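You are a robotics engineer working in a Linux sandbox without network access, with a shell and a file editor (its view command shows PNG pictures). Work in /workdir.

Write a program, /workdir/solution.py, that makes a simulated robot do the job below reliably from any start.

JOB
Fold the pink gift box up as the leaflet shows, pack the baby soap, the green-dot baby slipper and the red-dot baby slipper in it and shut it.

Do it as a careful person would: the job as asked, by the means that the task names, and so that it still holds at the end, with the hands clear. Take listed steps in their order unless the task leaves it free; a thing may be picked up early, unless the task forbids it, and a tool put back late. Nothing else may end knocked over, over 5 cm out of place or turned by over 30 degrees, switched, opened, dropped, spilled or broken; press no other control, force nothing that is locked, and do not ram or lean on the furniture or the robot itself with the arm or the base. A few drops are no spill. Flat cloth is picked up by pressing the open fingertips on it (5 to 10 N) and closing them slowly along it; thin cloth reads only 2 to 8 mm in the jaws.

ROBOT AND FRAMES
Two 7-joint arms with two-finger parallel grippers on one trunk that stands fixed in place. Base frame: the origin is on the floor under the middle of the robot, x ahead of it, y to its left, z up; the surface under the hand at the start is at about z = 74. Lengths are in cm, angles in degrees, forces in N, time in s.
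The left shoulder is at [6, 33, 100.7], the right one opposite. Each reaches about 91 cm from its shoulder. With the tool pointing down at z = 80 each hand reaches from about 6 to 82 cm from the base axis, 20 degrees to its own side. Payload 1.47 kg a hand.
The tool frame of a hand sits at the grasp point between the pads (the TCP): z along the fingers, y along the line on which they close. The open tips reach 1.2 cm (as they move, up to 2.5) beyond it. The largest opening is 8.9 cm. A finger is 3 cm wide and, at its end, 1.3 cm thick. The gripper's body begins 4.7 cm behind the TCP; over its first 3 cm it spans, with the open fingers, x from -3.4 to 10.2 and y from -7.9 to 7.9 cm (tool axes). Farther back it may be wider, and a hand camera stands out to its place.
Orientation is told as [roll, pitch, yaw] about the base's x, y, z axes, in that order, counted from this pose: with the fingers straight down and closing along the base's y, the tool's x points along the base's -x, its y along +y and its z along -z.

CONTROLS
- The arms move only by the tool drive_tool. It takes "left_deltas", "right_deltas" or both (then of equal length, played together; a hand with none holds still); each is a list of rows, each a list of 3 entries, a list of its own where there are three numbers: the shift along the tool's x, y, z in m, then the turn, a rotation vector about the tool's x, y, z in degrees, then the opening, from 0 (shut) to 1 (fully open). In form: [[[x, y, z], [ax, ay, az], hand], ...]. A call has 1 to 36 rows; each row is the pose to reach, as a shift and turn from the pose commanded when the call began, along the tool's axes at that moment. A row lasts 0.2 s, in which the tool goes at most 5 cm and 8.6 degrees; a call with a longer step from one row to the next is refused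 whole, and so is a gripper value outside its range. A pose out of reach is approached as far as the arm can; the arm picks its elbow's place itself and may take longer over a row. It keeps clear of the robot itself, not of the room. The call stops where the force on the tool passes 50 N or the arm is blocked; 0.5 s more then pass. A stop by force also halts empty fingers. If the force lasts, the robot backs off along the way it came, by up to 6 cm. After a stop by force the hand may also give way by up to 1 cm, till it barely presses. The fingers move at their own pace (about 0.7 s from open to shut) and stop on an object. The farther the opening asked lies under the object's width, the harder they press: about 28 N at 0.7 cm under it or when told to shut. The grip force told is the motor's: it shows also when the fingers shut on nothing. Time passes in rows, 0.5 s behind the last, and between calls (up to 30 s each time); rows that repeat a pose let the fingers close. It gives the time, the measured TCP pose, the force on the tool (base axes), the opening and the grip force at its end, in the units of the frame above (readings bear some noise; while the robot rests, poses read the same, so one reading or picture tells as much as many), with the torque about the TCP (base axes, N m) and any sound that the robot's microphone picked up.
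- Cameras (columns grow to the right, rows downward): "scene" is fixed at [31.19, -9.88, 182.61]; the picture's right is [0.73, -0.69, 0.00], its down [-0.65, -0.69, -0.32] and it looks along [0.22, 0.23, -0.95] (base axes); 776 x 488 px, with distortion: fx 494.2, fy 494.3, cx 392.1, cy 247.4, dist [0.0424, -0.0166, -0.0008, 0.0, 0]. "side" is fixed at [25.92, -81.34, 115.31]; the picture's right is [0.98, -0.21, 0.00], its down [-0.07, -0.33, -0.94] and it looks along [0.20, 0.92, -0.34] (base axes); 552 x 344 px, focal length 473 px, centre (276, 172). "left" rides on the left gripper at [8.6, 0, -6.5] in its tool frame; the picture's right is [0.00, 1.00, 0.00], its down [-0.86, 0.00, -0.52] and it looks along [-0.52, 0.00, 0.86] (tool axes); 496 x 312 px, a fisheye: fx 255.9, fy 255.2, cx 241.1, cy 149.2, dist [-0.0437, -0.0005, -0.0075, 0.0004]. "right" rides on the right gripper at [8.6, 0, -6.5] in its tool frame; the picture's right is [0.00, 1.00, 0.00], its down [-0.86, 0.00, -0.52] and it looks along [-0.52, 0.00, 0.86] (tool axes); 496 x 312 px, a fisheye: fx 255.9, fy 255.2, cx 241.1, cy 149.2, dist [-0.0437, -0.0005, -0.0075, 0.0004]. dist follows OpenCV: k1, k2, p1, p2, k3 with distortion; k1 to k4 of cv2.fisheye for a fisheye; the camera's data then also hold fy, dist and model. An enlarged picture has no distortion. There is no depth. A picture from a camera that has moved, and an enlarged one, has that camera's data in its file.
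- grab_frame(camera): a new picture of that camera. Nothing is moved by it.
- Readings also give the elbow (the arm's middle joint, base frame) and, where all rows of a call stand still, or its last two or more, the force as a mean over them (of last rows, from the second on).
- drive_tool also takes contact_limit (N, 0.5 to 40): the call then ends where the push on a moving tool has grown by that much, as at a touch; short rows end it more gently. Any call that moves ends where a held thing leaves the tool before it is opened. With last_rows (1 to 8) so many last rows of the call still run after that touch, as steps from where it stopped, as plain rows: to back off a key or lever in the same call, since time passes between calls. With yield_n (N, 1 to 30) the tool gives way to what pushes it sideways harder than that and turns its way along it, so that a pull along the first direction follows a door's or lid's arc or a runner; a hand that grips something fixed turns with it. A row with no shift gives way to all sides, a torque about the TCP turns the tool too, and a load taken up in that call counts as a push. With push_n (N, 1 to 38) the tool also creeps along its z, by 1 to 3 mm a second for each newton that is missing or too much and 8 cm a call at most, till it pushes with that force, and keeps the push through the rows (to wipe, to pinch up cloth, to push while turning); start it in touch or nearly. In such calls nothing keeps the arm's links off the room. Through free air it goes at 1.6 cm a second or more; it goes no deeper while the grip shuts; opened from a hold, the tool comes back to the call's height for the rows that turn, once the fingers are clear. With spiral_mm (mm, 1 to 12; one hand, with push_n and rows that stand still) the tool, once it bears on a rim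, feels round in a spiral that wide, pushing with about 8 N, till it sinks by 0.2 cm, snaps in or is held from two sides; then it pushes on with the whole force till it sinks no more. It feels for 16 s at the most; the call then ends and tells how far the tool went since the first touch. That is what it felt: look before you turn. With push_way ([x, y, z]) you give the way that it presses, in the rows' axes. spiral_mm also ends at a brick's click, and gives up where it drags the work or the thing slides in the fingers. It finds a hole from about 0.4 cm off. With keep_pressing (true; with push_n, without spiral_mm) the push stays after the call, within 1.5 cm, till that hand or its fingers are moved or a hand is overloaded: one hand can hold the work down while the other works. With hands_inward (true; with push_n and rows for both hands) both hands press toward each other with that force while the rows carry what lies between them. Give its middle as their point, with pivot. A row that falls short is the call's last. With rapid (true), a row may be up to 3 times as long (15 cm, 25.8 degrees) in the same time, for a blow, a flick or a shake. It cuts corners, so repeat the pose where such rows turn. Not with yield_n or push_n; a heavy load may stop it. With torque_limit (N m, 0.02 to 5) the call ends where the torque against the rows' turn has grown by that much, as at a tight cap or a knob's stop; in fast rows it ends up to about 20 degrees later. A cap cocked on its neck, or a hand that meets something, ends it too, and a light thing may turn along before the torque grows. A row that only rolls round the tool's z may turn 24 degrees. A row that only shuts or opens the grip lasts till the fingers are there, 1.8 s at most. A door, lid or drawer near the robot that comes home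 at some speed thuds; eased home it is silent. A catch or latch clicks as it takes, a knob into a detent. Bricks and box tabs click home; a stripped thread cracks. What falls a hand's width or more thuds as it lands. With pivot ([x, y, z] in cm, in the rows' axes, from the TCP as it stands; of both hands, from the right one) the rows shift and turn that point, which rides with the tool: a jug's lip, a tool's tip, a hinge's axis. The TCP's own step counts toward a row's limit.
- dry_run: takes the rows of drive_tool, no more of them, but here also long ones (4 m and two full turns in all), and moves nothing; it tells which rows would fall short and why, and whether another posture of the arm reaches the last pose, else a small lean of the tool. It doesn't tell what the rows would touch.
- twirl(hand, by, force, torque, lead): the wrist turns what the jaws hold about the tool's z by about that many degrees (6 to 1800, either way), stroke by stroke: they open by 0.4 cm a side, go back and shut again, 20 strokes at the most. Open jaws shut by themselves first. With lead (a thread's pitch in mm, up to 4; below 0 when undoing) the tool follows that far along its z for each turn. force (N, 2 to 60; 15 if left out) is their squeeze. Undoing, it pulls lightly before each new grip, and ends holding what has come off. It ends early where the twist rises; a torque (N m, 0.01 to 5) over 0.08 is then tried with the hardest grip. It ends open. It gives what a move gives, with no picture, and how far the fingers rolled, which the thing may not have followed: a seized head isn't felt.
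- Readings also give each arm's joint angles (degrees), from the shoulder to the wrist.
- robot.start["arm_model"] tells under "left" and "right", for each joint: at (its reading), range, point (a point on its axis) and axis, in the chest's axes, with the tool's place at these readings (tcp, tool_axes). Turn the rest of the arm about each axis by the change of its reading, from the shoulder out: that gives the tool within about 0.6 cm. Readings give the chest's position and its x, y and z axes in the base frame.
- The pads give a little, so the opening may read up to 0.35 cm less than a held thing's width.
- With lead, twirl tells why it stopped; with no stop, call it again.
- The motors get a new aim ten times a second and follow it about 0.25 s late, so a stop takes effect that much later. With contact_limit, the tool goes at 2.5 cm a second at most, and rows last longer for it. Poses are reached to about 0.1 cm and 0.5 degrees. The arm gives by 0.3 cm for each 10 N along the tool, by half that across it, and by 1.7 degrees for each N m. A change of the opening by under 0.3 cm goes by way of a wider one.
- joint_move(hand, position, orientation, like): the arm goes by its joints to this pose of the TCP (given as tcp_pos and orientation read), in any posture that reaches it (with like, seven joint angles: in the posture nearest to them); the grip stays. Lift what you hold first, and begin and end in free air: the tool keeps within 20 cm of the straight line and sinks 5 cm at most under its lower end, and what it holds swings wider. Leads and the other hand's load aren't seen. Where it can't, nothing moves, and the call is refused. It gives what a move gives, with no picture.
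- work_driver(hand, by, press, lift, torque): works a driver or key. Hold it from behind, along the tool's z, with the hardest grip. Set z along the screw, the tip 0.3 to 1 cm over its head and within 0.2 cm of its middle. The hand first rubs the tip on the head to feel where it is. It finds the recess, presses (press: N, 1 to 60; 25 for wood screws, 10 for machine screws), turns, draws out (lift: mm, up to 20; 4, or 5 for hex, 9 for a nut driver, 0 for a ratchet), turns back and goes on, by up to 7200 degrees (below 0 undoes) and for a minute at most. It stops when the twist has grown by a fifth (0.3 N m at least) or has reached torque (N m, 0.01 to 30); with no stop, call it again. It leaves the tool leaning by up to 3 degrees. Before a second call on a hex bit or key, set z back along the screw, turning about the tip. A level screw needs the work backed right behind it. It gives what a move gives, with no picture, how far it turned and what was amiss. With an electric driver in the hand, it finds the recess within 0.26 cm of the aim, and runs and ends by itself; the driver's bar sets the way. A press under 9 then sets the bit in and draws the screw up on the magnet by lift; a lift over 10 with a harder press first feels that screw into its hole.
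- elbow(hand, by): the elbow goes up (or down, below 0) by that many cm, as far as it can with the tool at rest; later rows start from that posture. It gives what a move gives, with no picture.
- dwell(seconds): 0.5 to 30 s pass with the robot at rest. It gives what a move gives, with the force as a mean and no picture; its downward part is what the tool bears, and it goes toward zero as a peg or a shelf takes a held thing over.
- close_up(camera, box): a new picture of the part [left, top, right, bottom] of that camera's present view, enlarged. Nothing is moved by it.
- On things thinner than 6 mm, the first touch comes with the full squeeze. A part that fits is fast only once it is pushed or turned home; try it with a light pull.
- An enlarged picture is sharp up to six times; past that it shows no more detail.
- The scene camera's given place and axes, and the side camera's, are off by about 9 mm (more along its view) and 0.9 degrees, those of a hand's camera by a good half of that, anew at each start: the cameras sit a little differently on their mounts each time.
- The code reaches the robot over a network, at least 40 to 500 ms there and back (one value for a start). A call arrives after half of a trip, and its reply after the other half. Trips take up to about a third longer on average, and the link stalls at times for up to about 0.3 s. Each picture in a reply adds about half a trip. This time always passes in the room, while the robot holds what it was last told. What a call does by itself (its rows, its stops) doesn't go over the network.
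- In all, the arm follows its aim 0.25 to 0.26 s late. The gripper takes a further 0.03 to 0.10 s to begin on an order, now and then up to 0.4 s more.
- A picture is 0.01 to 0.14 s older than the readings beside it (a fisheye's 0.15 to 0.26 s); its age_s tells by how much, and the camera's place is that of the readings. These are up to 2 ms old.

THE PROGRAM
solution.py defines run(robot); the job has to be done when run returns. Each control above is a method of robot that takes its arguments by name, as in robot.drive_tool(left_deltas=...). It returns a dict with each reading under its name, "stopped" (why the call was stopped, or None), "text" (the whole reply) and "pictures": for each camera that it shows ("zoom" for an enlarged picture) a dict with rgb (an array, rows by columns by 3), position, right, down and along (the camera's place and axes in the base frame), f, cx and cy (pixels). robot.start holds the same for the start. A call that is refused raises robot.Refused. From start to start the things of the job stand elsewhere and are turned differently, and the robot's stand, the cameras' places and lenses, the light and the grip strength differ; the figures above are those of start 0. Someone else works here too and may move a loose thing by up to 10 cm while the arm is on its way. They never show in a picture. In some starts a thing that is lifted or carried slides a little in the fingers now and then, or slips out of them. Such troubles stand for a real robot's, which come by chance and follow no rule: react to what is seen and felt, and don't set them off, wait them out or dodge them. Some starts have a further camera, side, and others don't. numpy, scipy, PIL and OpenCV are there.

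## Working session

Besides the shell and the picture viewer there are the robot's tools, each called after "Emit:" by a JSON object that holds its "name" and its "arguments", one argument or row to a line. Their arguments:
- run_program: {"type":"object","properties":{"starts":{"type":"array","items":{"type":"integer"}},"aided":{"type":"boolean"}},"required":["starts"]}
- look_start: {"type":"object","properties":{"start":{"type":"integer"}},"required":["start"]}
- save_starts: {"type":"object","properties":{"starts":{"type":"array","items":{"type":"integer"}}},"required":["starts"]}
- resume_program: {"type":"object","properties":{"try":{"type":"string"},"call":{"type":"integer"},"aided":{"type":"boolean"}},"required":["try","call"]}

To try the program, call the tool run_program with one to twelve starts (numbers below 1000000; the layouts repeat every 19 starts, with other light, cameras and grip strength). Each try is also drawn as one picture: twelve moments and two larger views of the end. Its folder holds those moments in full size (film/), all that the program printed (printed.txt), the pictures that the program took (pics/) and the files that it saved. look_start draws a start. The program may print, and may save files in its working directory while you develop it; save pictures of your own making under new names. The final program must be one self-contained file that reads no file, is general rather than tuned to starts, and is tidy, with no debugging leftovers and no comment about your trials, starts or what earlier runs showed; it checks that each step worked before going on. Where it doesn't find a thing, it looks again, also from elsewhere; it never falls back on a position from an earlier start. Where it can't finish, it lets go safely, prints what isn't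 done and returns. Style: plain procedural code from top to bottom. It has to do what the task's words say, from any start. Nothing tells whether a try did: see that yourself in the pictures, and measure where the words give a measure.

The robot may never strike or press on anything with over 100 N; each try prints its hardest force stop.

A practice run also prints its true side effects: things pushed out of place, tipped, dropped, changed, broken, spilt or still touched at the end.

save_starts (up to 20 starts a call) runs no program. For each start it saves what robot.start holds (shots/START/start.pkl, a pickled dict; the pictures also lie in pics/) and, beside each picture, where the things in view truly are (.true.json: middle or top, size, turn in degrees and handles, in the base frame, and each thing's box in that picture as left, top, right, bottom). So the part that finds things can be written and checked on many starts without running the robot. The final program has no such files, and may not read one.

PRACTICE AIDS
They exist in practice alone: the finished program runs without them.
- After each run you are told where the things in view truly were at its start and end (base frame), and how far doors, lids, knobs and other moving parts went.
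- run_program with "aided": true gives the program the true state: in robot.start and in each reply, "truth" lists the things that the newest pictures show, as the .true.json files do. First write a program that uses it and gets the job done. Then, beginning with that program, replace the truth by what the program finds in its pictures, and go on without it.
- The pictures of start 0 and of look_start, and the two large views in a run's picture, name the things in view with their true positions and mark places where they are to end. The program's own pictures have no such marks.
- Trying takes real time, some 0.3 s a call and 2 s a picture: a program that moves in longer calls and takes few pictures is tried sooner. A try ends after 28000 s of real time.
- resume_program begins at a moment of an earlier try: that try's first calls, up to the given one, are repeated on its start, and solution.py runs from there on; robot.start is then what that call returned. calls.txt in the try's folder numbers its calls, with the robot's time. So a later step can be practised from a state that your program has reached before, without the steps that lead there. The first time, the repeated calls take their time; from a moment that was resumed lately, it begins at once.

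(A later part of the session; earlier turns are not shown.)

View /workdir/v.png

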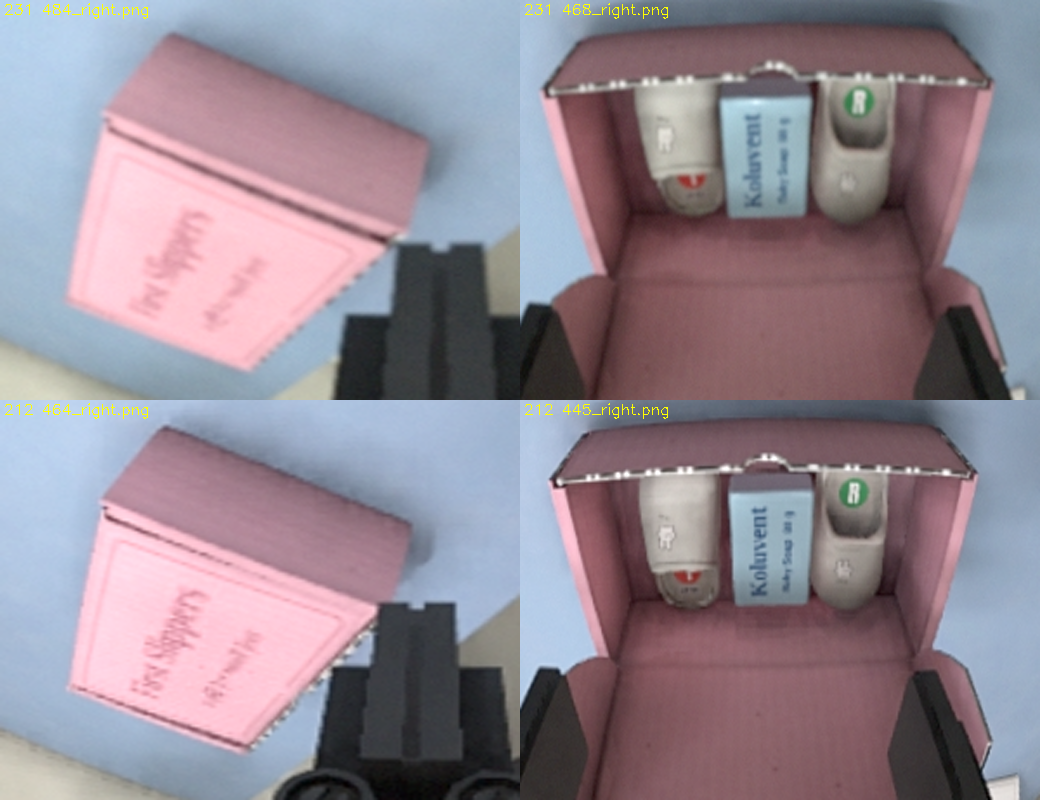

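```bash
cd /workdir; ls; cmp solution.py solution_tested_095.py && echo same; ls dev; cat dev/x3.py; cat dev/mkraw.py; cat dev/mk.py
```

```text
__pycache__
dev
dev_bak_074
dev_bak_081
dev_bak_088
dev_bak_090
layouts.png
m_right.png
m_scene.png
pics
runs
shots
solution.py
solution_tested_092.py
solution_tested_095.py
start0
v.png
v2.png
same
aid.py
carry.py
core.py
ed.py
ends.py
fake.py
fold.py
geo.py
lay.py
lg.sh
main.py
mk.py
mkraw.py
model.py
o2.txt
off.py
old
pack.py
plan.py
rl.sh
see.py
show.py
sim.py
strip.py
t10.py
t11.py
t12.py
t13.py
t14.py
t15.py
t16.py
t17.py
t18.py
t19.py
t20.py
t21.py
t22.py
t23.py
t24.py
t25.py
t26.py
t27.py
t28.py
t29.py
t30.py
t31.py
t32.py
t33.py
t34.py
t8.py
util.py
wrap.py
x1.py
x2.py
x3.py

_drive = drive
def drive(ways, *a, **k):
    r = _drive(ways, *a, **k)
    print({h: (np.round(force(h), 1).tolist(), np.round(measured(h).p, 1).tolist()) for h in ways}, r)
    return r

def run(robot):
    S.robot = robot
    robot.start.setdefault("arm_model", S.model)
    note(robot.start); wait(0.5)
    S.read.setdefault("chest position", [0, 0, 100.7])
    g = measured("right").p
    S.box = (0, 0, -90); d = g - on_box(front_grip(0, -0.2)).p
    S.box = (round(d[0] * 2) / 2, round(d[1] * 2) / 2, -90); print(d, S.box)
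    S.aim = {"right": on_box(front_grip(0, -0.2)), "left": measured("left")._replace(width=5)}
    robot.grab_frame(camera="left")
    raise_side(-1)
    robot.grab_frame(camera="left")
import sys
src=''.join(open('/workdir/dev/'+p).read() for p in ('core.py','see.py','plan.py','carry.py','fold.py','pack.py'))+open('/workdir/dev/model.py').read()
open('/workdir/solution.py','w').write(src+open(sys.argv[1]).read())
#!/usr/bin/env python3
# mk.py final | mk.py dev [STOP] [nopics] | mk.py resume RUN CALL 'code'
import sys, glob, pickle, py_compile, os, zlib, numpy as np
os.chdir('/workdir/dev')
src=''.join(open(p).read() for p in ('core.py','see.py','plan.py','carry.py','fold.py','pack.py','main.py'))
mode=sys.argv[1]
if mode!='final':
    src+='\n'+open('model.py').read()+open('aid.py').read()
    res=None; stop=None
    if mode=='resume':
        d=sorted(glob.glob('/workdir/runs/'+sys.argv[2]+'*'))[-1]; st=pickle.load(open(d+'/states.pkl','rb')); n=int(sys.argv[3])
        res=(n,st[n],None if st['room'] is None else zlib.compress(np.clip(st['room']*2,-100,100).round().astype(np.int8).tobytes()))
        code=sys.argv[4]
        src+=open(code).read() if code.endswith('.py') else '\ndef main():\n    '+code+'\n'
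    elif len(sys.argv)>2 and sys.argv[2]!='-': stop=sys.argv[2]
    src+=f'\nRESUME = {res!r}\nSTOP = {stop!r}\nPICS = {"nopics" not in sys.argv}\n'
open('/workdir/solution.py','w').write(src); py_compile.compile('/workdir/solution.py',doraise=True); print('ok',len(src.splitlines()))
```

```bash
cd /workdir/dev; cat pack.py main.py
```

```text
# ---- Packing and shutting ----

def over_box(x, y, height, opening, camera=-90):
    """The pose that holds an item at a place in the box's frame, by default with the camera away from the lid."""
    return around(placed(vec(x, y, 0), S.box), height, S.box[2] + camera, opening)


def find_box(view):
    """Note where the folded box stands, from a picture that shows its front and its sides."""
    place, match = fit([view], BOX, "pink", S.box, CLOSE_SPANS)
    if match < 0.4:
        place, match = fit([view], BOX, "pink", search_box([view]), CLOSE_SPANS)
    if match < 0.4:
        raise Trouble("the box is not where it was")
    S.box = place


def beside_box(side, y, opening):
    """A pose beside the box, wide of the lid's wings."""
    return over_box(29 * side, max(y, -4), 9 if opening == GRIP else 13, opening, -90 - 50 * side)


def look_into_box(side):
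    """Take a picture from over the box with the empty hand, and note where the box stands."""
    hand = hand_of(side)
    glide(hand, over_box(0, -5, 16, OPEN))
    view = look(hand)
    glide(hand, beside_box(side, -4, OPEN))
    step_aside(side)
    find_box(view)
    return view


def put_in(side, item):
    """Bring the held item over its spot, see how it sits in the fingers, lower it and let go."""
    hand, (x, y, drop) = hand_of(side), item.spot
    glide(hand, over_box(x, -4, 9, GRIP))
    go(hand, [over_box(x, -2, 8, GRIP)])
    view, held = look(hand), placed(vec(x, -2, 0), S.box)
    guesses = [(*held[:2], S.box[2] + heading, 8) for heading in (0, 180)]
    place, match = max((fit([view], item.faces, item.colour, guess, CLOSE_SPANS) for guess in guesses), key=lambda found: found[1])
    slid, sagged = in_box(place)[1] + 2, 8 - place[3]
    if not holds_item(hand) or match < 0.5 or abs(slid) > 2.2 or sagged > 1.2:
        raise Trouble(f"the {item.name} has slipped in the fingers")
    find_box(view)
    go(hand, [over_box(x, y - slid - 1, 8, GRIP), over_box(x, y - slid, 7.5, GRIP)], step=1.2)
    drive({hand: [over_box(x, y - slid, CARD + drop, GRIP)]}, step=0.5, contact_limit=4)
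    if measured(hand).p[2] > over_box(x, y, 3.3, GRIP).p[2] or not holds_item(hand):
        raise Trouble(f"the {item.name} did not go down into the box")
    release(hand, 11)


def lies_in_box(view, item):
    """Whether the item is at its spot, or else anywhere on the box's floor."""
    spot = placed(vec(*item.spot[:2], 0), S.box)
    if colour_share(view, item.faces, item.colour, (*spot[:2], S.box[2], CARD)) > 0.4:
        return True
    return find_item([view], item) and (np.abs(in_box(S.places[item.name])[:2]) < (8.5, 4.5)).all()


def pack(item):
    """Put an item into the box and see that it lies there. If it was moved or has slipped, find it and begin again."""
    for _ in range(5):
        origin = S.places[item.name]
        x, y, _ = in_box(origin)
        side = 1 if x > 0 else -1
        hand = hand_of(side)
        try:
            if y > 0:
                swing_to(hand, beside_box(side, y, OPEN))
            pick(hand, item, 9)
            glide(hand, beside_box(side, y, GRIP))
            go(hand, [beside_box(side, -4, GRIP)])
            put_in(side, item)
        except Trouble as trouble:
            print(f"Trying again, as {trouble}.")
            rise(hand, 13, GRIP if holds_item(hand) else S.aim[hand].width)
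            if holds_item(hand):
                glide(hand, beside_box(side, -4, GRIP))
                go(hand, [beside_box(side, y, GRIP)])
                set_down(hand, item, origin, 9)
            x, y, _ = in_box((*S.aim[hand].p[:2], 0))
            if abs(x) > 12 or y > FLOOR_Y:
                glide(hand, beside_box(side, y, OPEN))
                swing_to(hand, beside_box(side, -4, OPEN))
        if lies_in_box(look_into_box(side), item):
            return
        found = any(find_item(views, item) for views in overviews(27))
        for side in (1, -1):
            swing(side, tip_at((25, -2, 31), axes(30, 15, 0)))
            step_aside(side)
        if not found:
            break
    raise Trouble(f"the {item.name} could not be put into the box")


def on_tuck(angle):
    """Shut fingers on the outer face of the tuck flap, which is folded forward from upright by an angle."""
    c, s = cs(angle)
    normal = vec(0, c, s)
    point = vec(-2.5, FLOOR_Y, RIM + LID) + 4.3 * vec(0, -s, c)
    return touching(point + normal * CARD / 2, normal, turn((1, 0, 0), np.interp(angle, (0, 150), (-8, 22))) @ axes(0, 25, 0))


def on_wing(angle):
    """Shut fingers on the outer face of the lid's wing, which is folded forward by an angle."""
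    c, s = cs(angle)
    normal = vec(s, c, 0)
    point = vec(9.7, FLOOR_Y, 11.0) + 3.7 * vec(c, -s, 0)
    toward = np.interp(angle, (0, 60, 140), (10, -15, -30))
    return touching(point + normal * CARD / 2, normal, axes(toward, 55, toward))


def fold_tuck():
    start = on_tuck(-25)
    crease(1, "tuck flap", [shifted(start, x=20, y=-8, z=8), shifted(start, z=6), start],
           [on_tuck(angle) for angle in np.linspace(-10, 118, 13)], 4,
           [on_tuck(angle) for angle in (100, 80, 55)] + [shifted(on_tuck(55), x=18, y=-4, z=4)])
    step_aside(1)


def fold_wing(side, most):
    start = on_wing(-30)
    crease(side, "lid's wing", [shifted(start, x=5, y=-5, z=3), shifted(start, x=5), start],
           [on_wing(angle) for angle in np.linspace(-10, most, 14)], 4,
           [on_wing(angle) for angle in (120, 100, 80, 60)] + [shifted(on_wing(60), x=6, z=2)])
    step_aside(side)


def on_lid(angle, radius):
    """A point on the outer face of the lid, which is lowered from upright by an angle."""
    c, s = cs(angle)
    return vec(0, FLOOR_Y, RIM) + radius * vec(0, -s, c) + CARD / 2 * vec(0, c, s)


def over_corner(angle, tuck, width=4.0):
    """One fingertip on the lid and one on the tuck flap, so that both are led at once."""
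    R = turn((1, 0, 0), np.interp(angle, (0, 65), (-12, 25))) @ axes(0, 0, 0)
    normals = np.array([cs(angle), cs(angle + tuck)])
    corner = on_lid(angle, LID)[1:] - CARD / 2 * normals[0]
    back = np.linalg.solve(normals, normals @ corner + CARD / 2 - (0, width * normals[1] @ R[1:, 1]))
    return tip_at((2.0, *back), R, width, -1)


def on_lid_top(angle, width, lean):
    return tip_at(on_lid(angle, 7.9) + (2, 0, 0), turn((1, 0, 0), lean) @ axes(0), width, -1)


def lower_lid():
    """Lead the lid down with the tuck flap bent in, until that is behind the front wall; then press the lid home."""
    start = over_corner(0, 66)
    work(-1, [shifted(start, x=16, y=-4, z=7), shifted(start, y=0.6, z=5), shifted(start, y=0.6, z=2)], step=2.5)
    work(-1, [start, over_corner(0, 92), over_corner(3, 116)], step=0.5)
    work(-1, [over_corner(angle, np.interp(angle, (30, 60), (116, 121))) for angle in np.linspace(8, 70, 14)], step=0.5)
    stages = ((71, 4.6, 25), (72, 5.5, 24), (73, 6.5, 22), (74, 7.5, 19), (76, 8, 15), (84, 8, 10), (92, 8, 10))
    work(-1, [on_lid_top(*stage) for stage in stages], step=0.4, rest=2)
    bear_down("left", 12, 0.5)
    work(-1, [on_lid_top(80, 8, 10), shifted(on_lid_top(80, 8, 10), z=8)], step=1.5)
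    step_aside(-1)


def lid_is_down():
    """Whether the box, seen from the side, has the outline of a shut one."""
    return fit([look("right")], BOX, "pink", S.box, CLOSE_SPANS)[1] > 0.75


def shut_box():
    """Fold the lid's tuck flap and wings, then lower the lid so that they go inside the walls."""
    hold_lid(-1)
    fold_tuck()
    fold_wing(1, 141)
    hold_front(1)
    leave_lid(-1)
    fold_wing(-1, 152)
    leave_front(1)
    look_into_box(1)
    lower_lid()
    if not lid_is_down():
        raise Trouble("the lid did not stay shut")


def run(robot):
    S.robot = robot
    note(robot.start)
    S.aim = {hand: measured(hand)._replace(width=OPEN) for hand in HANDS}
    packing = [(f"pack the {item.name}", partial(pack, item)) for item in ITEMS]
    steps = [("fold the box", fold_box), *packing, ("shut the box", shut_box)]
    for done, (_, step) in enumerate(steps):
        try:
            step()
        except (Trouble, robot.Refused) as trouble:
            print(f"Stopped, as {trouble}. Not done: {'; '.join(name for name, _ in steps[done:])}.")
            with suppress(Trouble, robot.Refused):
                let_go()
            return
    print("The box is folded, packed and shut.")
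```

```bash
cd /workdir/dev; cat core.py
```

```text
"""Fold the pink gift box, pack the baby soap and the two baby slippers in it, and shut it.

Lengths are in cm, angles in degrees and forces in N. A place is x, y and a heading in the base frame. The box's frame has its
origin on the table under the middle of the box's floor, x to the right, y toward the lid and z up. Side +1 is the right-hand
side of the box and side -1 its mirror image.
"""
import re
from collections import namedtuple
from contextlib import suppress
from functools import partial
from itertools import permutations
from types import SimpleNamespace

import cv2
import numpy as np
from scipy.optimize import least_squares
from scipy.spatial.transform import Rotation

Pose = namedtuple("Pose", "p R width")
HANDS = ("left", "right")
SHOULDERS = {"left": (6, 33), "right": (6, -33)}
UP = np.array([0.0, 0.0, 1.0])
DOWN = np.diag([-1.0, 1.0, -1.0])

# The widest opening of the fingers, and the one that is asked for to hold an item.
OPEN, GRIP = 8.9, 1.8

# The card's thickness; the lengths of a wall, a whole side flap and the lid; half the floor; the height of the rim.
CARD = 0.28
WALL, FLAP, LID = 6.09, 12.67, 11.96
FLOOR_X, FLOOR_Y = 10.83, 6.15
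RIM = WALL + CARD / 2

# What is known: the latest readings, the poses last asked for, and all that has been seen and heard.
S = SimpleNamespace(robot=None, read={}, aim={}, table=74.0, box=None, places={}, edge=None, wall=None, room=None, clicks=0,
                    tint={}, mount={hand: np.zeros(6) for hand in HANDS})


class Trouble(Exception):
    """A step of the job did not work."""


# ---- Geometry and motion ----

def vec(*values):
    return np.array(values, float)


def cs(degrees):
    """The cosine and the sine of an angle."""
    return np.cos(np.radians(degrees)), np.sin(np.radians(degrees))


def turn(axis, degrees):
    axis = np.asarray(axis, float)
    return Rotation.from_rotvec(axis / np.linalg.norm(axis) * np.radians(degrees)).as_matrix()


def axes(camera, lean=0.0, toward=0.0):
    """Tool axes: fingers down, camera at a bearing, then the wrist leant toward another bearing."""
    c, s = cs(camera)
    return turn((-cs(toward)[1], cs(toward)[0], 0), lean) @ np.array([[c, s, 0], [s, -c, 0], [0, 0, -1.0]])


def reach(width):
    """How far the fingertips stand out beyond the TCP at an opening."""
    return 1.25 + 5.5 * (np.sqrt(1 - (width / 11.15 - 0.1487) ** 2) - 0.7644)


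def tip_at(point, R, width=0.0, finger=0):
    """Pose with the middle of the tips, or the inner tip edge of one finger (+1 or -1), at a point."""
    return Pose(np.asarray(point, float) - R @ vec(0, finger * width / 2, reach(width)), R, width)


TIP_SHAPE = np.array([(side * (1.1 + 0.45 * cs(a)[0]), y, 0.45 * (cs(a)[1] - 1)) for side in (-1, 1) for y in (0, 0.62)
                      for a in range(0, 91, 15)] + [(side * 0.6, 1.33, -0.8) for side in (-1, 1)])


def touching(point, normal, R, width=0.0, fingers=(-1, 1)):
    """Pose at which the fingertips just touch a face, given by a point on it and its outward normal."""
    shape = np.concatenate([TIP_SHAPE * (1, f, 1) + (0, f * width / 2, reach(width)) for f in fingers]) @ R.T
    depth = -shape @ np.asarray(normal, float)
    weight = np.exp((depth - depth.max()) / 0.2)
    spot = weight @ shape / weight.sum()
    spot -= np.asarray(normal, float) * (depth.max() + spot @ normal)
    return Pose(np.asarray(point, float) - spot, R, width)


def shifted(pose, x=0.0, y=0.0, z=0.0):
    return Pose(pose.p + (x, y, z), pose.R, pose.width)


def mirrored(pose, side):
    """The pose as it is for side +1, or its mirror image across the box's middle for side -1."""
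    return Pose(pose.p * (side, 1, 1), np.diag([side, 1, 1.0]) @ pose.R @ np.diag([1.0, side, 1]), pose.width)


def on_box(pose):
    """A pose given in the box's frame, in the base frame."""
    R = turn(UP, S.box[2])
    return Pose(vec(S.box[0], S.box[1], S.table) + R @ pose.p, R @ pose.R, pose.width)


def in_box(place):
    """A place on the table, in the box's frame."""
    return (*(turn(UP, -S.box[2])[:2, :2] @ np.subtract(place[:2], S.box[:2])), wrapped(place[2] - S.box[2]))


def note(reply):
    """Keep the readings of a reply and count the clicks that were heard."""
    if "time" in reply:
        S.read = {key: value for key, value in S.read.items() if "mean force" not in key}
        S.read.update({key: value for key, value in reply.items() if key != "pictures"})
    S.clicks += str(reply.get("heard", "")).count("click")
    return reply


def measured(hand):
    R = Rotation.from_euler("xyz", S.read[hand + "_orientation"], degrees=True).as_matrix() @ DOWN
    return Pose(vec(*S.read[hand + "_tcp_pos"]), R, S.read[hand + "_width"])


def force(hand):
    return vec(*S.read.get(hand + "_mean force", S.read[hand + "_contact_force"]))


def angle_between(a, b):
    return np.degrees(Rotation.from_matrix(a.T @ b).magnitude())


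def blend(a, b, share):
    rotation = Rotation.from_matrix(a.R.T @ b.R).as_rotvec()
    return Pose(a.p + (b.p - a.p) * share, a.R @ Rotation.from_rotvec(rotation * share).as_matrix(), b.width)


def drive(ways, step=3.5, swing=7.5, rest=0, **options):
    """Lead the hands through lists of poses in the base frame, by at most step cm and swing degrees a row.

    Gives the reason if they were stopped. Card that leaves the fingers as it is folded is no reason to stop.
    """
    rows = {hand: [] for hand in ways}
    here = {hand: S.aim[hand] for hand in ways}
    for i in range(max(len(way) for way in ways.values())):
        there = {hand: way[min(i, len(way) - 1)] for hand, way in ways.items()}
        count = max(max(np.linalg.norm(there[h].p - here[h].p) / step, angle_between(here[h].R, there[h].R) / swing) for h in ways)
        count = max(1, int(np.ceil(count - 1e-6)))
        for hand in ways:
            rows[hand] += [blend(here[hand], there[hand], (k + 1) / count) for k in range(count)]
        here = there
    rows = {hand: way + way[-1:] * rest for hand, way in rows.items()}
    total = len(next(iter(rows.values())))
    for part in np.array_split(np.arange(total), -(-total // 36)):
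        deltas = {}
        for hand in ways:
            p, R, _ = S.aim[hand]
            deltas[hand + "_deltas"] = [[(R.T @ (row.p - p) / 100).tolist(),
                                         Rotation.from_matrix(R.T @ row.R).as_rotvec(degrees=True).tolist(),
                                         float(np.clip(row.width / OPEN, 0, 1))] for row in (rows[hand][i] for i in part)]
        reply = note(S.robot.drive_tool(**deltas, **options))
        short = [key for key in reply if "out of reach" in key]
        for hand in HANDS:
            if hand in ways:
                S.aim[hand] = rows[hand][part[-1]]
            if (reply["stopped"] and (hand in ways or hand in reply["stopped"])) or any(key.startswith(hand) for key in short):
                S.aim[hand] = measured(hand)._replace(width=S.aim[hand].width)
        if "left the tool" in str(reply["stopped"]) and all(S.aim[hand].width != GRIP for hand in ways):
            row = part[0] + int(re.search(r"row (\d+)", reply["stopped"])[1]) - 1
            return drive({hand: way[min(row, total - 1):] for hand, way in rows.items()}, step, swing, **options)
        if reply["stopped"] or short:
            return reply["stopped"] or reply[short[0]]
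    return None


def move(hand, poses, **options):
    """Lead one hand through poses given in the box's frame."""
    go(hand, [on_box(pose) for pose in ([poses] if isinstance(poses, Pose) else poses)], **options)


def wrapped(degrees):
    return (degrees + 180) % 360 - 180


def bearing_of(vector):
    return np.degrees(np.arctan2(vector[1], vector[0]))


def outward(hand, point):
    """The bearing from the hand's shoulder to a point."""
    return bearing_of(np.asarray(point)[:2] - SHOULDERS[hand])


def glide(hand, pose, **options):
    """Go straight to a pose in the base frame, turning the way round that the wrist allows."""
    here = S.aim[hand]
    start, end = (outward(hand, p) + wrapped(bearing_of(R[:, 0]) - outward(hand, p)) for p, R, _ in (here, pose))
    unturned = pose._replace(R=turn(UP, start - end) @ pose.R)
    way = [blend(here, unturned, share) for share in np.linspace(0, 1, 2 + int(abs(end - start) / 60))[1:]]
    go(hand, [row._replace(R=turn(UP, (end - start) * (i + 1) / len(way)) @ row.R) for i, row in enumerate(way)], **options)


def arm_chain(hand, joints):
    """The tool's place and axes, and a point on and the direction of each joint's axis."""
    model = S.robot.start["arm_model"][hand]
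    R, t, points, directions = np.eye(3), vec(*S.read["chest position"]), [], []
    for axis, point, change in zip(model["axis"], model["point"], np.asarray(joints) - model["at"]):
        points.append(R @ point + t)
        directions.append(R @ axis)
        step = turn(axis, change)
        R, t = R @ step, t + R @ (point - step @ point)
    return R @ model["tcp"] + t, R @ np.array(model["tool_axes"]).T, np.array(points), np.array(directions)


def posture(hand, pose):
    """Joint angles that reach a pose with the elbow up. Where the left elbow lies far back, it is drawn in from the wall."""
    side = 1 if hand == "right" else -1
    wrist = pose.p - 22 * pose.R[:, 2] - vec(*SHOULDERS[hand], 0)
    limits = vec(170, 112, 170, 178, 170, 172, 170)
    found = []
    for roll in (0, 110, -110):
        joints = vec(side * np.degrees(np.arctan2(wrist[1], wrist[0])), 0, 0, 90, 0, 80, roll)
        for i in range(50):
            p, R, points, directions = arm_chain(hand, joints)
            error = np.r_[pose.p - p, 20 * Rotation.from_matrix(pose.R @ R.T).as_rotvec()]
            J = np.r_[np.cross(directions, p - points).T, 20 * directions.T]
            change = np.degrees(J.T @ np.linalg.solve(J @ J.T + 0.5 * np.eye(6), error))
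            if i < 42:
                free = np.linalg.svd(J)[2][-1]
                inward = np.clip(-2.5 * joints[1] - 30, 0, 25) if hand == "left" else 0
                change -= 0.3 * free * (free[2] * (joints[2] - inward) + 0.15 * free[4] * joints[4])
            joints = np.clip(joints + change * min(1, 15 / (np.abs(change).max() + 1e-9)), -limits, limits)
        found.append((100 * np.linalg.norm(error) + np.abs(joints) @ (0, 0, 1, 0, 0.2, 0, 0.1), joints))
    return min(found, key=lambda entry: entry[0])[1]


def hand_of(side):
    return "right" if side > 0 else "left"


def rise(hand, height, width):
    """Set the fingers, then go straight up till the TCP is so high above the table or the arm is stretched."""
    here = S.aim[hand]._replace(width=width)
    drive({hand: [here] * 3 + [shifted(here, z=max(0, S.table + height - here.p[2]))]})


def draw_elbow_in():
    """Raise the left elbow if it hangs out toward the wall."""
    if S.read["left_elbow"][1] > 40:
        note(S.robot.elbow(hand="left", by=10))


def wait(seconds):
    note(S.robot.dwell(seconds=seconds))


def swing_to(hand, pose):
    """Go by the joints to a pose in the base frame, with the elbow up. If that is refused, try from above it, then go straight."""
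    angles = Rotation.from_matrix(pose.R @ DOWN.T).as_euler("xyz", degrees=True)
    pose = pose._replace(width=S.aim[hand].width)
    for _ in range(2):
        with suppress(S.robot.Refused):
            reply = note(S.robot.joint_move(hand=hand, position=pose.p.tolist(), orientation=angles.tolist(),
                                            like=posture(hand, pose).tolist()))
            S.aim[hand] = measured(hand)._replace(width=pose.width) if reply["stopped"] else pose
            if reply["stopped"]:
                raise Trouble(f"the {hand} arm was stopped: {reply['stopped']}")
            return
        drive({hand: [S.aim[hand]._replace(p=pose.p + 8 * UP)]})
    glide(hand, pose)


def go(hand, poses, **options):
    """Lead one hand through poses given in the base frame."""
    stopped = drive({hand: poses}, **options)
    if stopped:
        raise Trouble(f"the {hand} hand was stopped: {stopped}")


def bear_down(hand, newtons, first, until=lambda: False):
    """Press straight down from where the hand touches, without pulling sideways."""
    target = shifted(S.aim[hand], z=-first)
    for _ in range(9):
        go(hand, [target], step=0.3, rest=2)
        push = force(hand)
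        if abs(push[2] - newtons) < 2.5 or until():
            return
        target = shifted(target, push[0] / 18, push[1] / 18, np.clip((push[2] - newtons) / 20, -0.5, 0.5))


def press(hand, pose, newtons):
    """Come down on the card at a touching pose in the base frame and press on it."""
    go(hand, [shifted(pose, z=1.0), shifted(pose, z=0.2)], step=1.5)
    bear_down(hand, newtons, 0.2 + newtons / 30)
```

```bash
cd /workdir; ls runs | tail -14; ls runs/095_start231; sed -n '410,435p' runs/095_start231/calls.txt | cut -c1-260; echo; d=$(ls -d runs/*start212); tail -22 $d/calls.txt | cut -c1-260; cat runs/095_start231/printed.txt
```

```text
093_start214
094_start214
095_start224
095_start225
095_start226
095_start227
095_start228
095_start229
095_start230
095_start231
095_start232
095_start233
095_start234
095_start235
calls.txt
film
film.png
pics
printed.txt
solution.py
410 1096.2 s drive_tool
411 1098.3 s drive_tool
412 1100.3 s joint_move
413 1102.1 s drive_tool
414 1110.3 s drive_tool
415 1111.8 s dwell
416 1112.3 s grab_frame
417 1115.4 s drive_tool
418 1116.8 s drive_tool
419 1121.4 s joint_move
420 1123.2 s drive_tool
421 1127.2 s drive_tool
422 1130.9 s drive_tool
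423 1137.5 s drive_tool
424 1141.8 s drive_tool
425 1143.7 s drive_tool
426 1146.3 s drive_tool
427 1148.7 s drive_tool
428 1151.0 s joint_move
429 1152.8 s drive_tool
430 1154.3 s dwell
431 1154.8 s grab_frame

393 953.1 s drive_tool
394 961.1 s drive_tool
395 962.4 s dwell
396 962.6 s grab_frame
397 965.4 s drive_tool
398 966.5 s drive_tool
399 971.0 s joint_move
400 972.5 s drive_tool
401 976.5 s drive_tool
402 979.9 s drive_tool
403 986.2 s drive_tool
404 990.2 s drive_tool
405 991.8 s drive_tool
406 993.3 s drive_tool
407 994.6 s drive_tool
408 996.5 s drive_tool
409 998.8 s drive_tool
410 1001.0 s drive_tool
411 1003.0 s joint_move
412 1004.5 s drive_tool
413 1005.8 s dwell
414 1006.0 s grab_frame
The box is folded, packed and shut.
```

```bash
cd /workdir/dev; cat fold.py
```

```text
# ---- Folding ----

def work(side, poses, **options):
    """Lead the hand of one side through poses that are given for the right-hand side of the box."""
    move(hand_of(side), [mirrored(pose, side) for pose in poses], **options)


def box_force(hand):
    return turn(UP, S.box[2]).T @ force(hand)


def holds_card(hand):
    return 0.14 < S.read[hand + "_width"] < 0.7


def swing(side, pose):
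    swing_to(hand_of(side), on_box(mirrored(pose, side)))


def step_aside(side):
    """Draw the hand back beside the box and bring its arm into the plain posture."""
    hand, plain = hand_of(side), on_box(mirrored(tip_at((22, -2, 17), axes(30, 15, 0)), side))
    here = S.aim[hand]
    go(hand, [here._replace(p=plain.p + 6 * (here.R - plain.R)[:, 2])])
    swing_to(hand, plain)
    go(hand, [plain])


def bears_on_card(hand, seconds):
    """Keep still while a crease sets, and feel whether the panel pushes back."""
    wait(seconds)
    return np.linalg.norm(force(hand)) > 0.35


def crease(side, panel, approach, push, seconds, retreat):
    """Push a panel so far over that it springs back to about a right angle."""
    for _ in range(2):
        work(side, approach, step=2.5)
        work(side, push, step=0.9)
        felt = bears_on_card(hand_of(side), seconds)
        work(side, retreat, step=1.8)
        if felt:
            return
    raise Trouble(f"the {panel} could not be folded")


def on_arc(hinge, outward, radius, angle):
    """A point of a panel that is folded up by an angle, and the normal of its lower face."""
    c, s = cs(angle)
    outward = np.asarray(outward, float)
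    return vec(*hinge, CARD / 2) + radius * (c * outward + s * UP), s * outward - c * UP


def on_front_edge(angle, low, push, lean=2.5):
    """The outer finger of the open hand at the blank's front edge, as that swings up about the back crease."""
    point = on_arc((6, FLOOR_Y), (0, -1, 0), 2 * FLOOR_Y + WALL, angle)[0]
    return tip_at(point + vec(0, push, -low), axes(0, lean, -90), OPEN, 1)


def prise_front(newtons):
    """Lift the flat front edge by a finger's pad that is pressed against it. Beyond the table's edge the finger goes lower."""
    lean, sink = (9, 0.22) if overhang() > 0 else (2.5, 0.06)
    move("right", on_front_edge(0, -1.5, -0.7, lean))
    for low in np.arange(CARD / 2, 0.85, sink):
        move("right", on_front_edge(0, low, -0.7, lean), step=0.5, rest=3)
        if force("right")[2] > 1.5:
            break
    depth = 0.4
    for _ in range(5):
        move("right", on_front_edge(0, low, depth, lean), step=0.25, rest=2)
        push = box_force("right")
        missing = newtons + push[1] + 0.3 * push[2]
        if missing < 0.8:
            break
        depth += min(missing / 9, 0.6)
    way, angle = [], 0.0
    while angle < 35:
        angle += min(0.19 + angle / 8, 2.2)
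        way.append(on_front_edge(angle, low + depth * cs(angle)[1], depth * cs(angle)[0], np.interp(angle, (2, 12), (lean, 2.5))))
    move("right", way)
    move("right", [shifted(pose, y=-0.5) for pose in way[-3:-10:-3]] + [shifted(way[-9], y=-2.5)], step=2)


def pinch_front(tilt=0.0, width=0.0):
    """Pose that grips the upright front wall while the floor is tilted up about the back crease."""
    crease = on_arc((6, FLOOR_Y), (0, -1, 0), 2 * FLOOR_Y, tilt)[0]
    return tip_at(crease + 3.0 * UP, axes(0), width)


BACK_HOLD = touching((-3, 11, CARD), UP, axes(90, 28, 90), OPEN)
FLAP_HOLD = touching((-21.8, 0, CARD), UP, axes(180, 15, 180), OPEN)


def hold_blank():
    """Hold the flat blank down by its back wall."""
    swing_to("left", Pose(vec(45, 24, S.table + 26), on_box(BACK_HOLD).R, OPEN))
    swing_to("right", Pose(vec(40, -18, S.table + 26), on_box(on_front_edge(0, 0, 0)).R, OPEN))
    move("left", [shifted(BACK_HOLD, y=-5, z=9), shifted(BACK_HOLD, z=3)])
    move("right", on_front_edge(0, -14, -1.5))
    press("left", on_box(BACK_HOLD), 18)
    if not blank_is_there(["right"]):
        raise Trouble("the blank is not where it was")


def grip_front_wall():
    """Lift the front edge, so that the floor swings up about the back crease, and pinch the front wall."""
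    for newtons in (6, 8, 10):
        move("right", on_front_edge(0, -14, -1.5))
        prise_front(newtons)
        move("right", [on_front_edge(0, -0.3, -0.7), on_front_edge(0, -0.3, 0.3)], step=2)
        move("right", [on_front_edge(angle, 1.4, push)
                       for angle, push in ((6, 0.8), (12, 0.8), (18, 0.7), (24, 0.6), (30, 0.5))], step=0.5)
        move("right", [on_front_edge(angle, 0.3 + angle / 30, 0.3) for angle in (36, 42, 48, 54, 60, 65)]
             + [pinch_front(76, OPEN)], step=0.9)
        move("right", [pinch_front(76, width) for width in (5, 2.5, 0)], rest=4)
        if holds_card("right"):
            return
        move("right", [pinch_front(76, OPEN)] * 4 + [shifted(pinch_front(76, OPEN), y=-14, z=4)])
    raise Trouble("the front wall could not be lifted")


def lift_walls(station):
    """Fold the floor up against the held back wall, then set it down at the station with both long walls raised."""
    move("right", [pinch_front(tilt) for tilt in (82, 88, 93, 97)], step=1.2, rest=6)
    move("right", [pinch_front(tilt) for tilt in range(90, 49, -5)], step=1.2)
    move("left", [shifted(BACK_HOLD, z=0.5), shifted(BACK_HOLD, y=-2, z=5), shifted(BACK_HOLD, x=-12, y=-3, z=18),
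                  shifted(FLAP_HOLD, y=6, z=20)], step=2.5)
    move("right", [pinch_front(tilt) for tilt in range(45, 4, -5)], step=1.2)
    S.box = station
    move("right", [pinch_front(5), pinch_front(0)], step=1.2, swing=2.5, rest=2)
    if not holds_card("right"):
        raise Trouble("the front wall slipped out of the fingers")


def on_front(angle):
    """The open hand's outer finger against the outer face of the front wall."""
    point, normal = on_arc((-5, -FLOOR_Y), (0, -1, 0), 4.8, angle)
    return tip_at(point + normal * CARD / 2, axes(0, 10, -90), OPEN, 1)


def on_back(angle, x, radius, lean, toward):
    """Shut fingers on the outer face of the back wall or of the lid, which stand at an angle."""
    point, normal = on_arc((x, FLOOR_Y), (0, 1, 0), radius, angle)
    return touching(point + normal * CARD / 2, normal, axes(90, lean, toward))


BACK_WAY = [on_back(*stage) for stage in (
    (29, 11.8, 13.5, 62, 22), (42, 11.8, 13, 62, 22), (55, 11.5, 12.5, 60, 20), (68, 10.5, 12, 56, 20), (80, 9, 12, 52, 20),
    (92, 8, 11, 46, 20), (104, 7, 10, 40, 22), (116, 6, 9, 34, 26), (128, 5, 8, 28, 32), (139, 4, 7.5, 23, 40),
    (151, 3, 7.2, 19, 45))]


def crease_walls():
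    """Bend the front and the back wall so far over that they spring back to upright."""
    move("left", shifted(FLAP_HOLD, z=4))
    press("left", on_box(FLAP_HOLD), 20)
    move("right", [pinch_front(0, width) for width in (3, 6, OPEN)] + [shifted(pinch_front(0, OPEN), y=-1.5)], step=2.5)
    crease(1, "front wall", [shifted(on_front(55), y=-2.5)], [on_front(angle) for angle in np.linspace(58, 157, 10)], 6,
           [on_front(angle) for angle in (135, 120, 100, 80)] + [shifted(on_front(70), y=-1.5, z=z) for z in (0, 9)])
    crease(1, "back wall", [tip_at((22, 3, 16), axes(60, 30, 0)), shifted(BACK_WAY[0], x=7, z=4), shifted(BACK_WAY[0], x=6)],
           BACK_WAY, 6, BACK_WAY[-2:2:-1] + [shifted(BACK_WAY[3], x=7, y=1)])
    step_aside(1)


def front_grip(width=0.0, lift=0.0):
    return tip_at((5.5, -FLOOR_Y, 3.4 + lift), axes(0, 10, 0), width)


def hold_front(side):
    """Pinch the upright front wall, which holds the box and sets it square."""
    work(side, [shifted(front_grip(5, 11), x=2), front_grip(5, 5), front_grip(5)], step=2.5)
    work(side, [front_grip(width) for width in (3, 1.5, 0)], rest=3)
    work(side, [front_grip(0, -0.2)], rest=2)
    if not holds_card(hand_of(side)):
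        raise Trouble("the front wall is not between the fingers")


def leave_front(side):
    work(side, [front_grip(width) for width in (2, 5, 5)] + [front_grip(5, 5), shifted(front_grip(5, 12), x=2)], step=3)
    step_aside(side)


def lid_grip(width=0.0, back=0.0, y=0.0, z=0.0):
    R = axes(0, 50, 0)
    return tip_at(vec(7.7, FLOOR_Y - 0.15 + y, 14.1 + z) - back * R[:, 2], R)._replace(width=width)


def hold_lid(side):
    """Pinch the lid at its upper corner, which keeps the back wall upright."""
    work(side, [lid_grip(OPEN, 13, 1.7), lid_grip(OPEN, 0, 1.7)], step=2.5)
    work(side, [lid_grip(width, 0, width * 0.2) for width in (7, 5, 3.5, 2, 1, 0)], step=0.25, rest=3)
    work(side, [lid_grip(z=-0.3)], rest=2)
    if not holds_card(hand_of(side)):
        raise Trouble("the lid is not between the fingers")


def leave_lid(side):
    work(side, [lid_grip(width) for width in (2, 5, 5)] + [lid_grip(5, 12, 0.5), shifted(lid_grip(5, 12), y=-4)], step=3)
    step_aside(side)


def on_ear(angle, end):
    """Shut fingers on the outer face of the ear of the back (+1) or front (-1) wall."""
    if end > 0:
        wall, height = 84, 1.9
        R = axes(*(np.interp(angle, (20, 60, 90, 120, 140), values)
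                   for values in ((105, 92, 70, 70, 70), (52, 47, 42, 42, 42), (-40, -40, -35, -15, -10))))
    else:
        wall, height, R = 90, 2.4, axes(-50, 30, 0)
    c, s = cs(angle)
    tilt = turn((1, 0, 0), end * (wall - 90))
    normal = tilt @ vec(s, end * c, 0)
    point = vec(10.5, end * FLOOR_Y, 0) + tilt @ vec(4.5 * c, -end * 4.5 * s, height + 2.2 * s * np.radians(wall - 90))
    return touching(point + normal * CARD / 2, normal, R)


def fold_ears(side):
    """Push the two ears of one side so far in that they spring back to a right angle."""
    for end in (1, -1):
        start = on_ear(-28 if end > 0 else -22, end)
        crease(side, "ear", [shifted(start, x=5, z=4), shifted(start, x=4), start],
               [on_ear(angle, end) for angle in np.linspace(-10, 141, 14)], 4,
               [on_ear(angle, end) for angle in (120, 100, 80, 60)] + [shifted(on_ear(60, end), x=7, z=4)])
    step_aside(side)


def across_wall(out):
    """Fingers that close across the side wall, with the wrist leant outward and clear of the lid."""
    return turn((0, 1, 0), out) @ axes(90, 22, -90)


def on_flap_edge(angle, depth, out=18, width=0.0):
    """The back of the inner finger against the free edge of the side flap."""
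    R = across_wall(out)
    point = on_arc((FLOOR_X, -3.0), (1, 0, 0), FLAP - depth, angle)[0]
    return tip_at(point + R @ vec(0, 1.33, 2.2), R, width, -1)


def tipped(pose, angle):
    """A pose that rides with the box as its far end is tipped up about the crease at the near end."""
    R, crease = turn((0, 1, 0), angle), vec(FLOOR_X, 0, 0)
    return Pose(crease + R @ (pose.p - crease), R @ pose.R, pose.width)


def raise_side(side):
    """Tip the box, so that a finger gets under the edge of the side flap, and swing that flap upright."""
    hand, holder, beside = hand_of(side), hand_of(-side), on_flap_edge(13, -2.0)
    swing(side, shifted(beside, z=11))
    for newtons in (3.5, 4.5, 5.5):
        work(side, [shifted(beside, z=5), beside])
        work(-side, [tipped(front_grip(), 6.5)], swing=1.5, rest=2)
        depth = -0.4
        for _ in range(7):
            work(side, [on_flap_edge(13, depth)], step=0.3, rest=2)
            missing = newtons - side * box_force(hand)[0]
            if missing < 0.8:
                break
            depth += min(missing / 9, 0.4)
        drive({holder: [on_box(mirrored(tipped(front_grip(0, -0.2), angle), -side)) for angle in (4.4, 2.2, 0)],
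               hand: [on_box(mirrored(on_flap_edge(angle, depth + 0.1), side)) for angle in (15, 17, 19)]}, step=0.3)
        stages = ((34, 18), (42, 18), (52, 18), (65, 15), (80, 10), (93, 10))
        work(side, [on_flap_edge(26, depth + 0.2)] + [on_flap_edge(angle, depth + 0.3, out) for angle, out in stages], step=0.6)
        felt = bears_on_card(hand, 3)
        work(side, [on_flap_edge(75, 0.6, 12), on_flap_edge(55, 0.3), on_flap_edge(42, -1.5),
                    shifted(on_flap_edge(42, -1.5), x=1, z=8)], step=2)
        if felt:
            return step_aside(side)
    raise Trouble("a side wall could not be raised")


def on_inner_wall(angle, width):
    """The inner finger on the inner wall, which is rolled over from upright by an angle."""
    c, s = cs(angle)
    hinge = vec(FLOOR_X, -2.6, RIM) + 0.68 * vec(-cs(angle / 2)[1], 0, cs(angle / 2)[0])
    normal = vec(c, 0, s)
    return touching(hinge + 4.4 * vec(-s, 0, c) + normal * CARD / 2, normal, across_wall(10), width, (-1,))


def astride(width, z):
    """One finger on each side of the double wall."""
    return tip_at((FLOOR_X + CARD / 2 - max(width, 0.96) / 2, -1.7, z), across_wall(0), width)


def behind_wall(angle, width=OPEN, out=20, radius=5.4):
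    """The outer finger behind the outer wall, which stands at an angle."""
    point, normal = on_arc((FLOOR_X, -1.9), (1, 0, 0), radius, angle)
    return tip_at(point + normal * CARD / 2, across_wall(out), width, 1)


def bend_inner_wall(side):
    """Swing the side flap upright and bend its inner wall over the ears, pushing close to the rim so that both its creases give."""
    swing(side, shifted(on_flap_edge(40, -1.5), x=2, z=8))
    work(side, [shifted(on_flap_edge(40, -1.5), x=1, z=6), on_flap_edge(40, -1.0)])
    stages = ((46, 0.4), (55, 0.6, 18, 1), (65, 0.7, 15, 3), (78, 0.7, 10, 5), (92, 0.7, 10, 7.2))
    work(side, [on_flap_edge(*stage) for stage in stages], step=0.8)
    work(side, [on_inner_wall(*stage) for stage in ((30, 7.2), (65, 7.2), (88, 7.2), (95, 6.4), (96, 5.6))], step=0.7)
    work(side, [behind_wall(90, width, 12, 6.98 - 0.31 * width) for width in np.linspace(5.2, 3.2, 6)], step=0.7)
    work(side, [behind_wall(90, 3.2, 12, 5.25)], step=0.4)
    work(side, [behind_wall(90, *stage) for stage in ((3.6, 10, 4.7), (4.0, 8, 4.1), (4.4, 6, 3.45), (4.8, 3, 2.95))], step=0.5)


def catch_side(side):
    """Feel whether the bent flap has sprung back. If so, push it upright and bring the inner finger onto its inner wall."""
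    way = [shifted(behind_wall(28), x=0.6 + 0.36 * z, z=z) for z in (11, 6, 0)] + [behind_wall(angle) for angle in (35, 50, 65, 76)]
    swing(side, way[0])
    work(side, way[1:3], step=2)
    work(side, way[3:], step=0.6)
    if not bears_on_card(hand_of(side), 3):
        work(side, [way[-2], shifted(way[-2], x=4, z=9), way[0]], step=2)
        step_aside(side)
        return False
    work(side, [behind_wall(91, *stage) for stage in ((OPEN,), (8,), (7,), (6,), (5.2,), (5.2, 14, 5), (5.2, 8, 4))], step=0.4)
    return True


def lock_side(side, clicks):
    """Squeeze the inner wall upright, lifting it where its tabs stick on the floor, and press the tabs into the slots."""
    hand, top = hand_of(side), touching((10.25, -3.0, RIM + 0.27), UP, across_wall(0))
    work(side, [astride(5.2, 2.6)], step=0.5)
    work(side, [astride(width, np.interp(width, (1, 2.4, 3.6, 5.2), (2.0, 1.75, 1.87, 2.5)))
                for width in np.linspace(4.8, 0, 13)], rest=4)
    for z in (2.4, 2.7):
        if S.read[hand + "_width"] > 1.15:
            work(side, [astride(0, z)], step=0.2, rest=4)
    if 0.45 < S.read[hand + "_width"] < 1.4:
        bear_down(hand, 36, 0.8, lambda: S.clicks >= clicks)
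        eased = blend(S.aim[hand], measured(hand), 0.9)
        go(hand, [eased._replace(width=width) for width in (0, 1.8)], step=0.6, rest=4)
        work(side, [astride(0, z)._replace(width=3.5) for z in (2.2, 8.5)] + [shifted(top, z=1.6)], step=2, rest=2)
        press(hand, on_box(mirrored(top, side)), 21)
        if S.clicks < clicks:
            bear_down(hand, 34, 0.3, lambda: S.clicks >= clicks)
        work(side, [shifted(top, z=2), shifted(top, x=5, z=4)])
    else:
        work(side, [astride(OPEN, 3)] * 5 + [astride(OPEN, 11), shifted(astride(OPEN, 11), x=9)], step=2)
    work(side, [tip_at((23, -1, 11), axes(90))])
    step_aside(side)


def roll_side(side):
    """Roll the side flap over the ears into a double wall that stands by itself."""
    clicks = S.clicks + 2
    bend_inner_wall(side)
    for _ in range(3):
        lock_side(side, clicks)
        if S.clicks >= clicks or not catch_side(side):
            return
    raise Trouble("the tabs of an inner wall did not click into their slots")


def fold_box():
    """Raise the long walls, fold the ears in and roll both side walls over them. One hand holds the box while the other works."""
    draw_elbow_in()
    survey(first=True)
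    station = plan_station()
    for _ in range(4):
        lay_out(station)
        try:
            hold_blank()
            grip_front_wall()
            break
        except Trouble as trouble:
            print(f"Trying again, as {trouble}.")
            let_go()
            survey()
    else:
        raise Trouble("the first fold could not be made")
    lift_walls(station)
    crease_walls()
    hold_front(1)
    move("left", [shifted(FLAP_HOLD, z=0.5), shifted(FLAP_HOLD, y=-4, z=11)], step=2.5)
    step_aside(-1)
    fold_ears(-1)
    hold_front(-1)
    leave_front(1)
    fold_ears(1)
    raise_side(1)
    hold_front(1)
    leave_front(-1)
    raise_side(-1)
    hold_lid(-1)
    leave_front(1)
    roll_side(1)
    hold_lid(1)
    leave_lid(-1)
    roll_side(-1)
    leave_lid(1)
```

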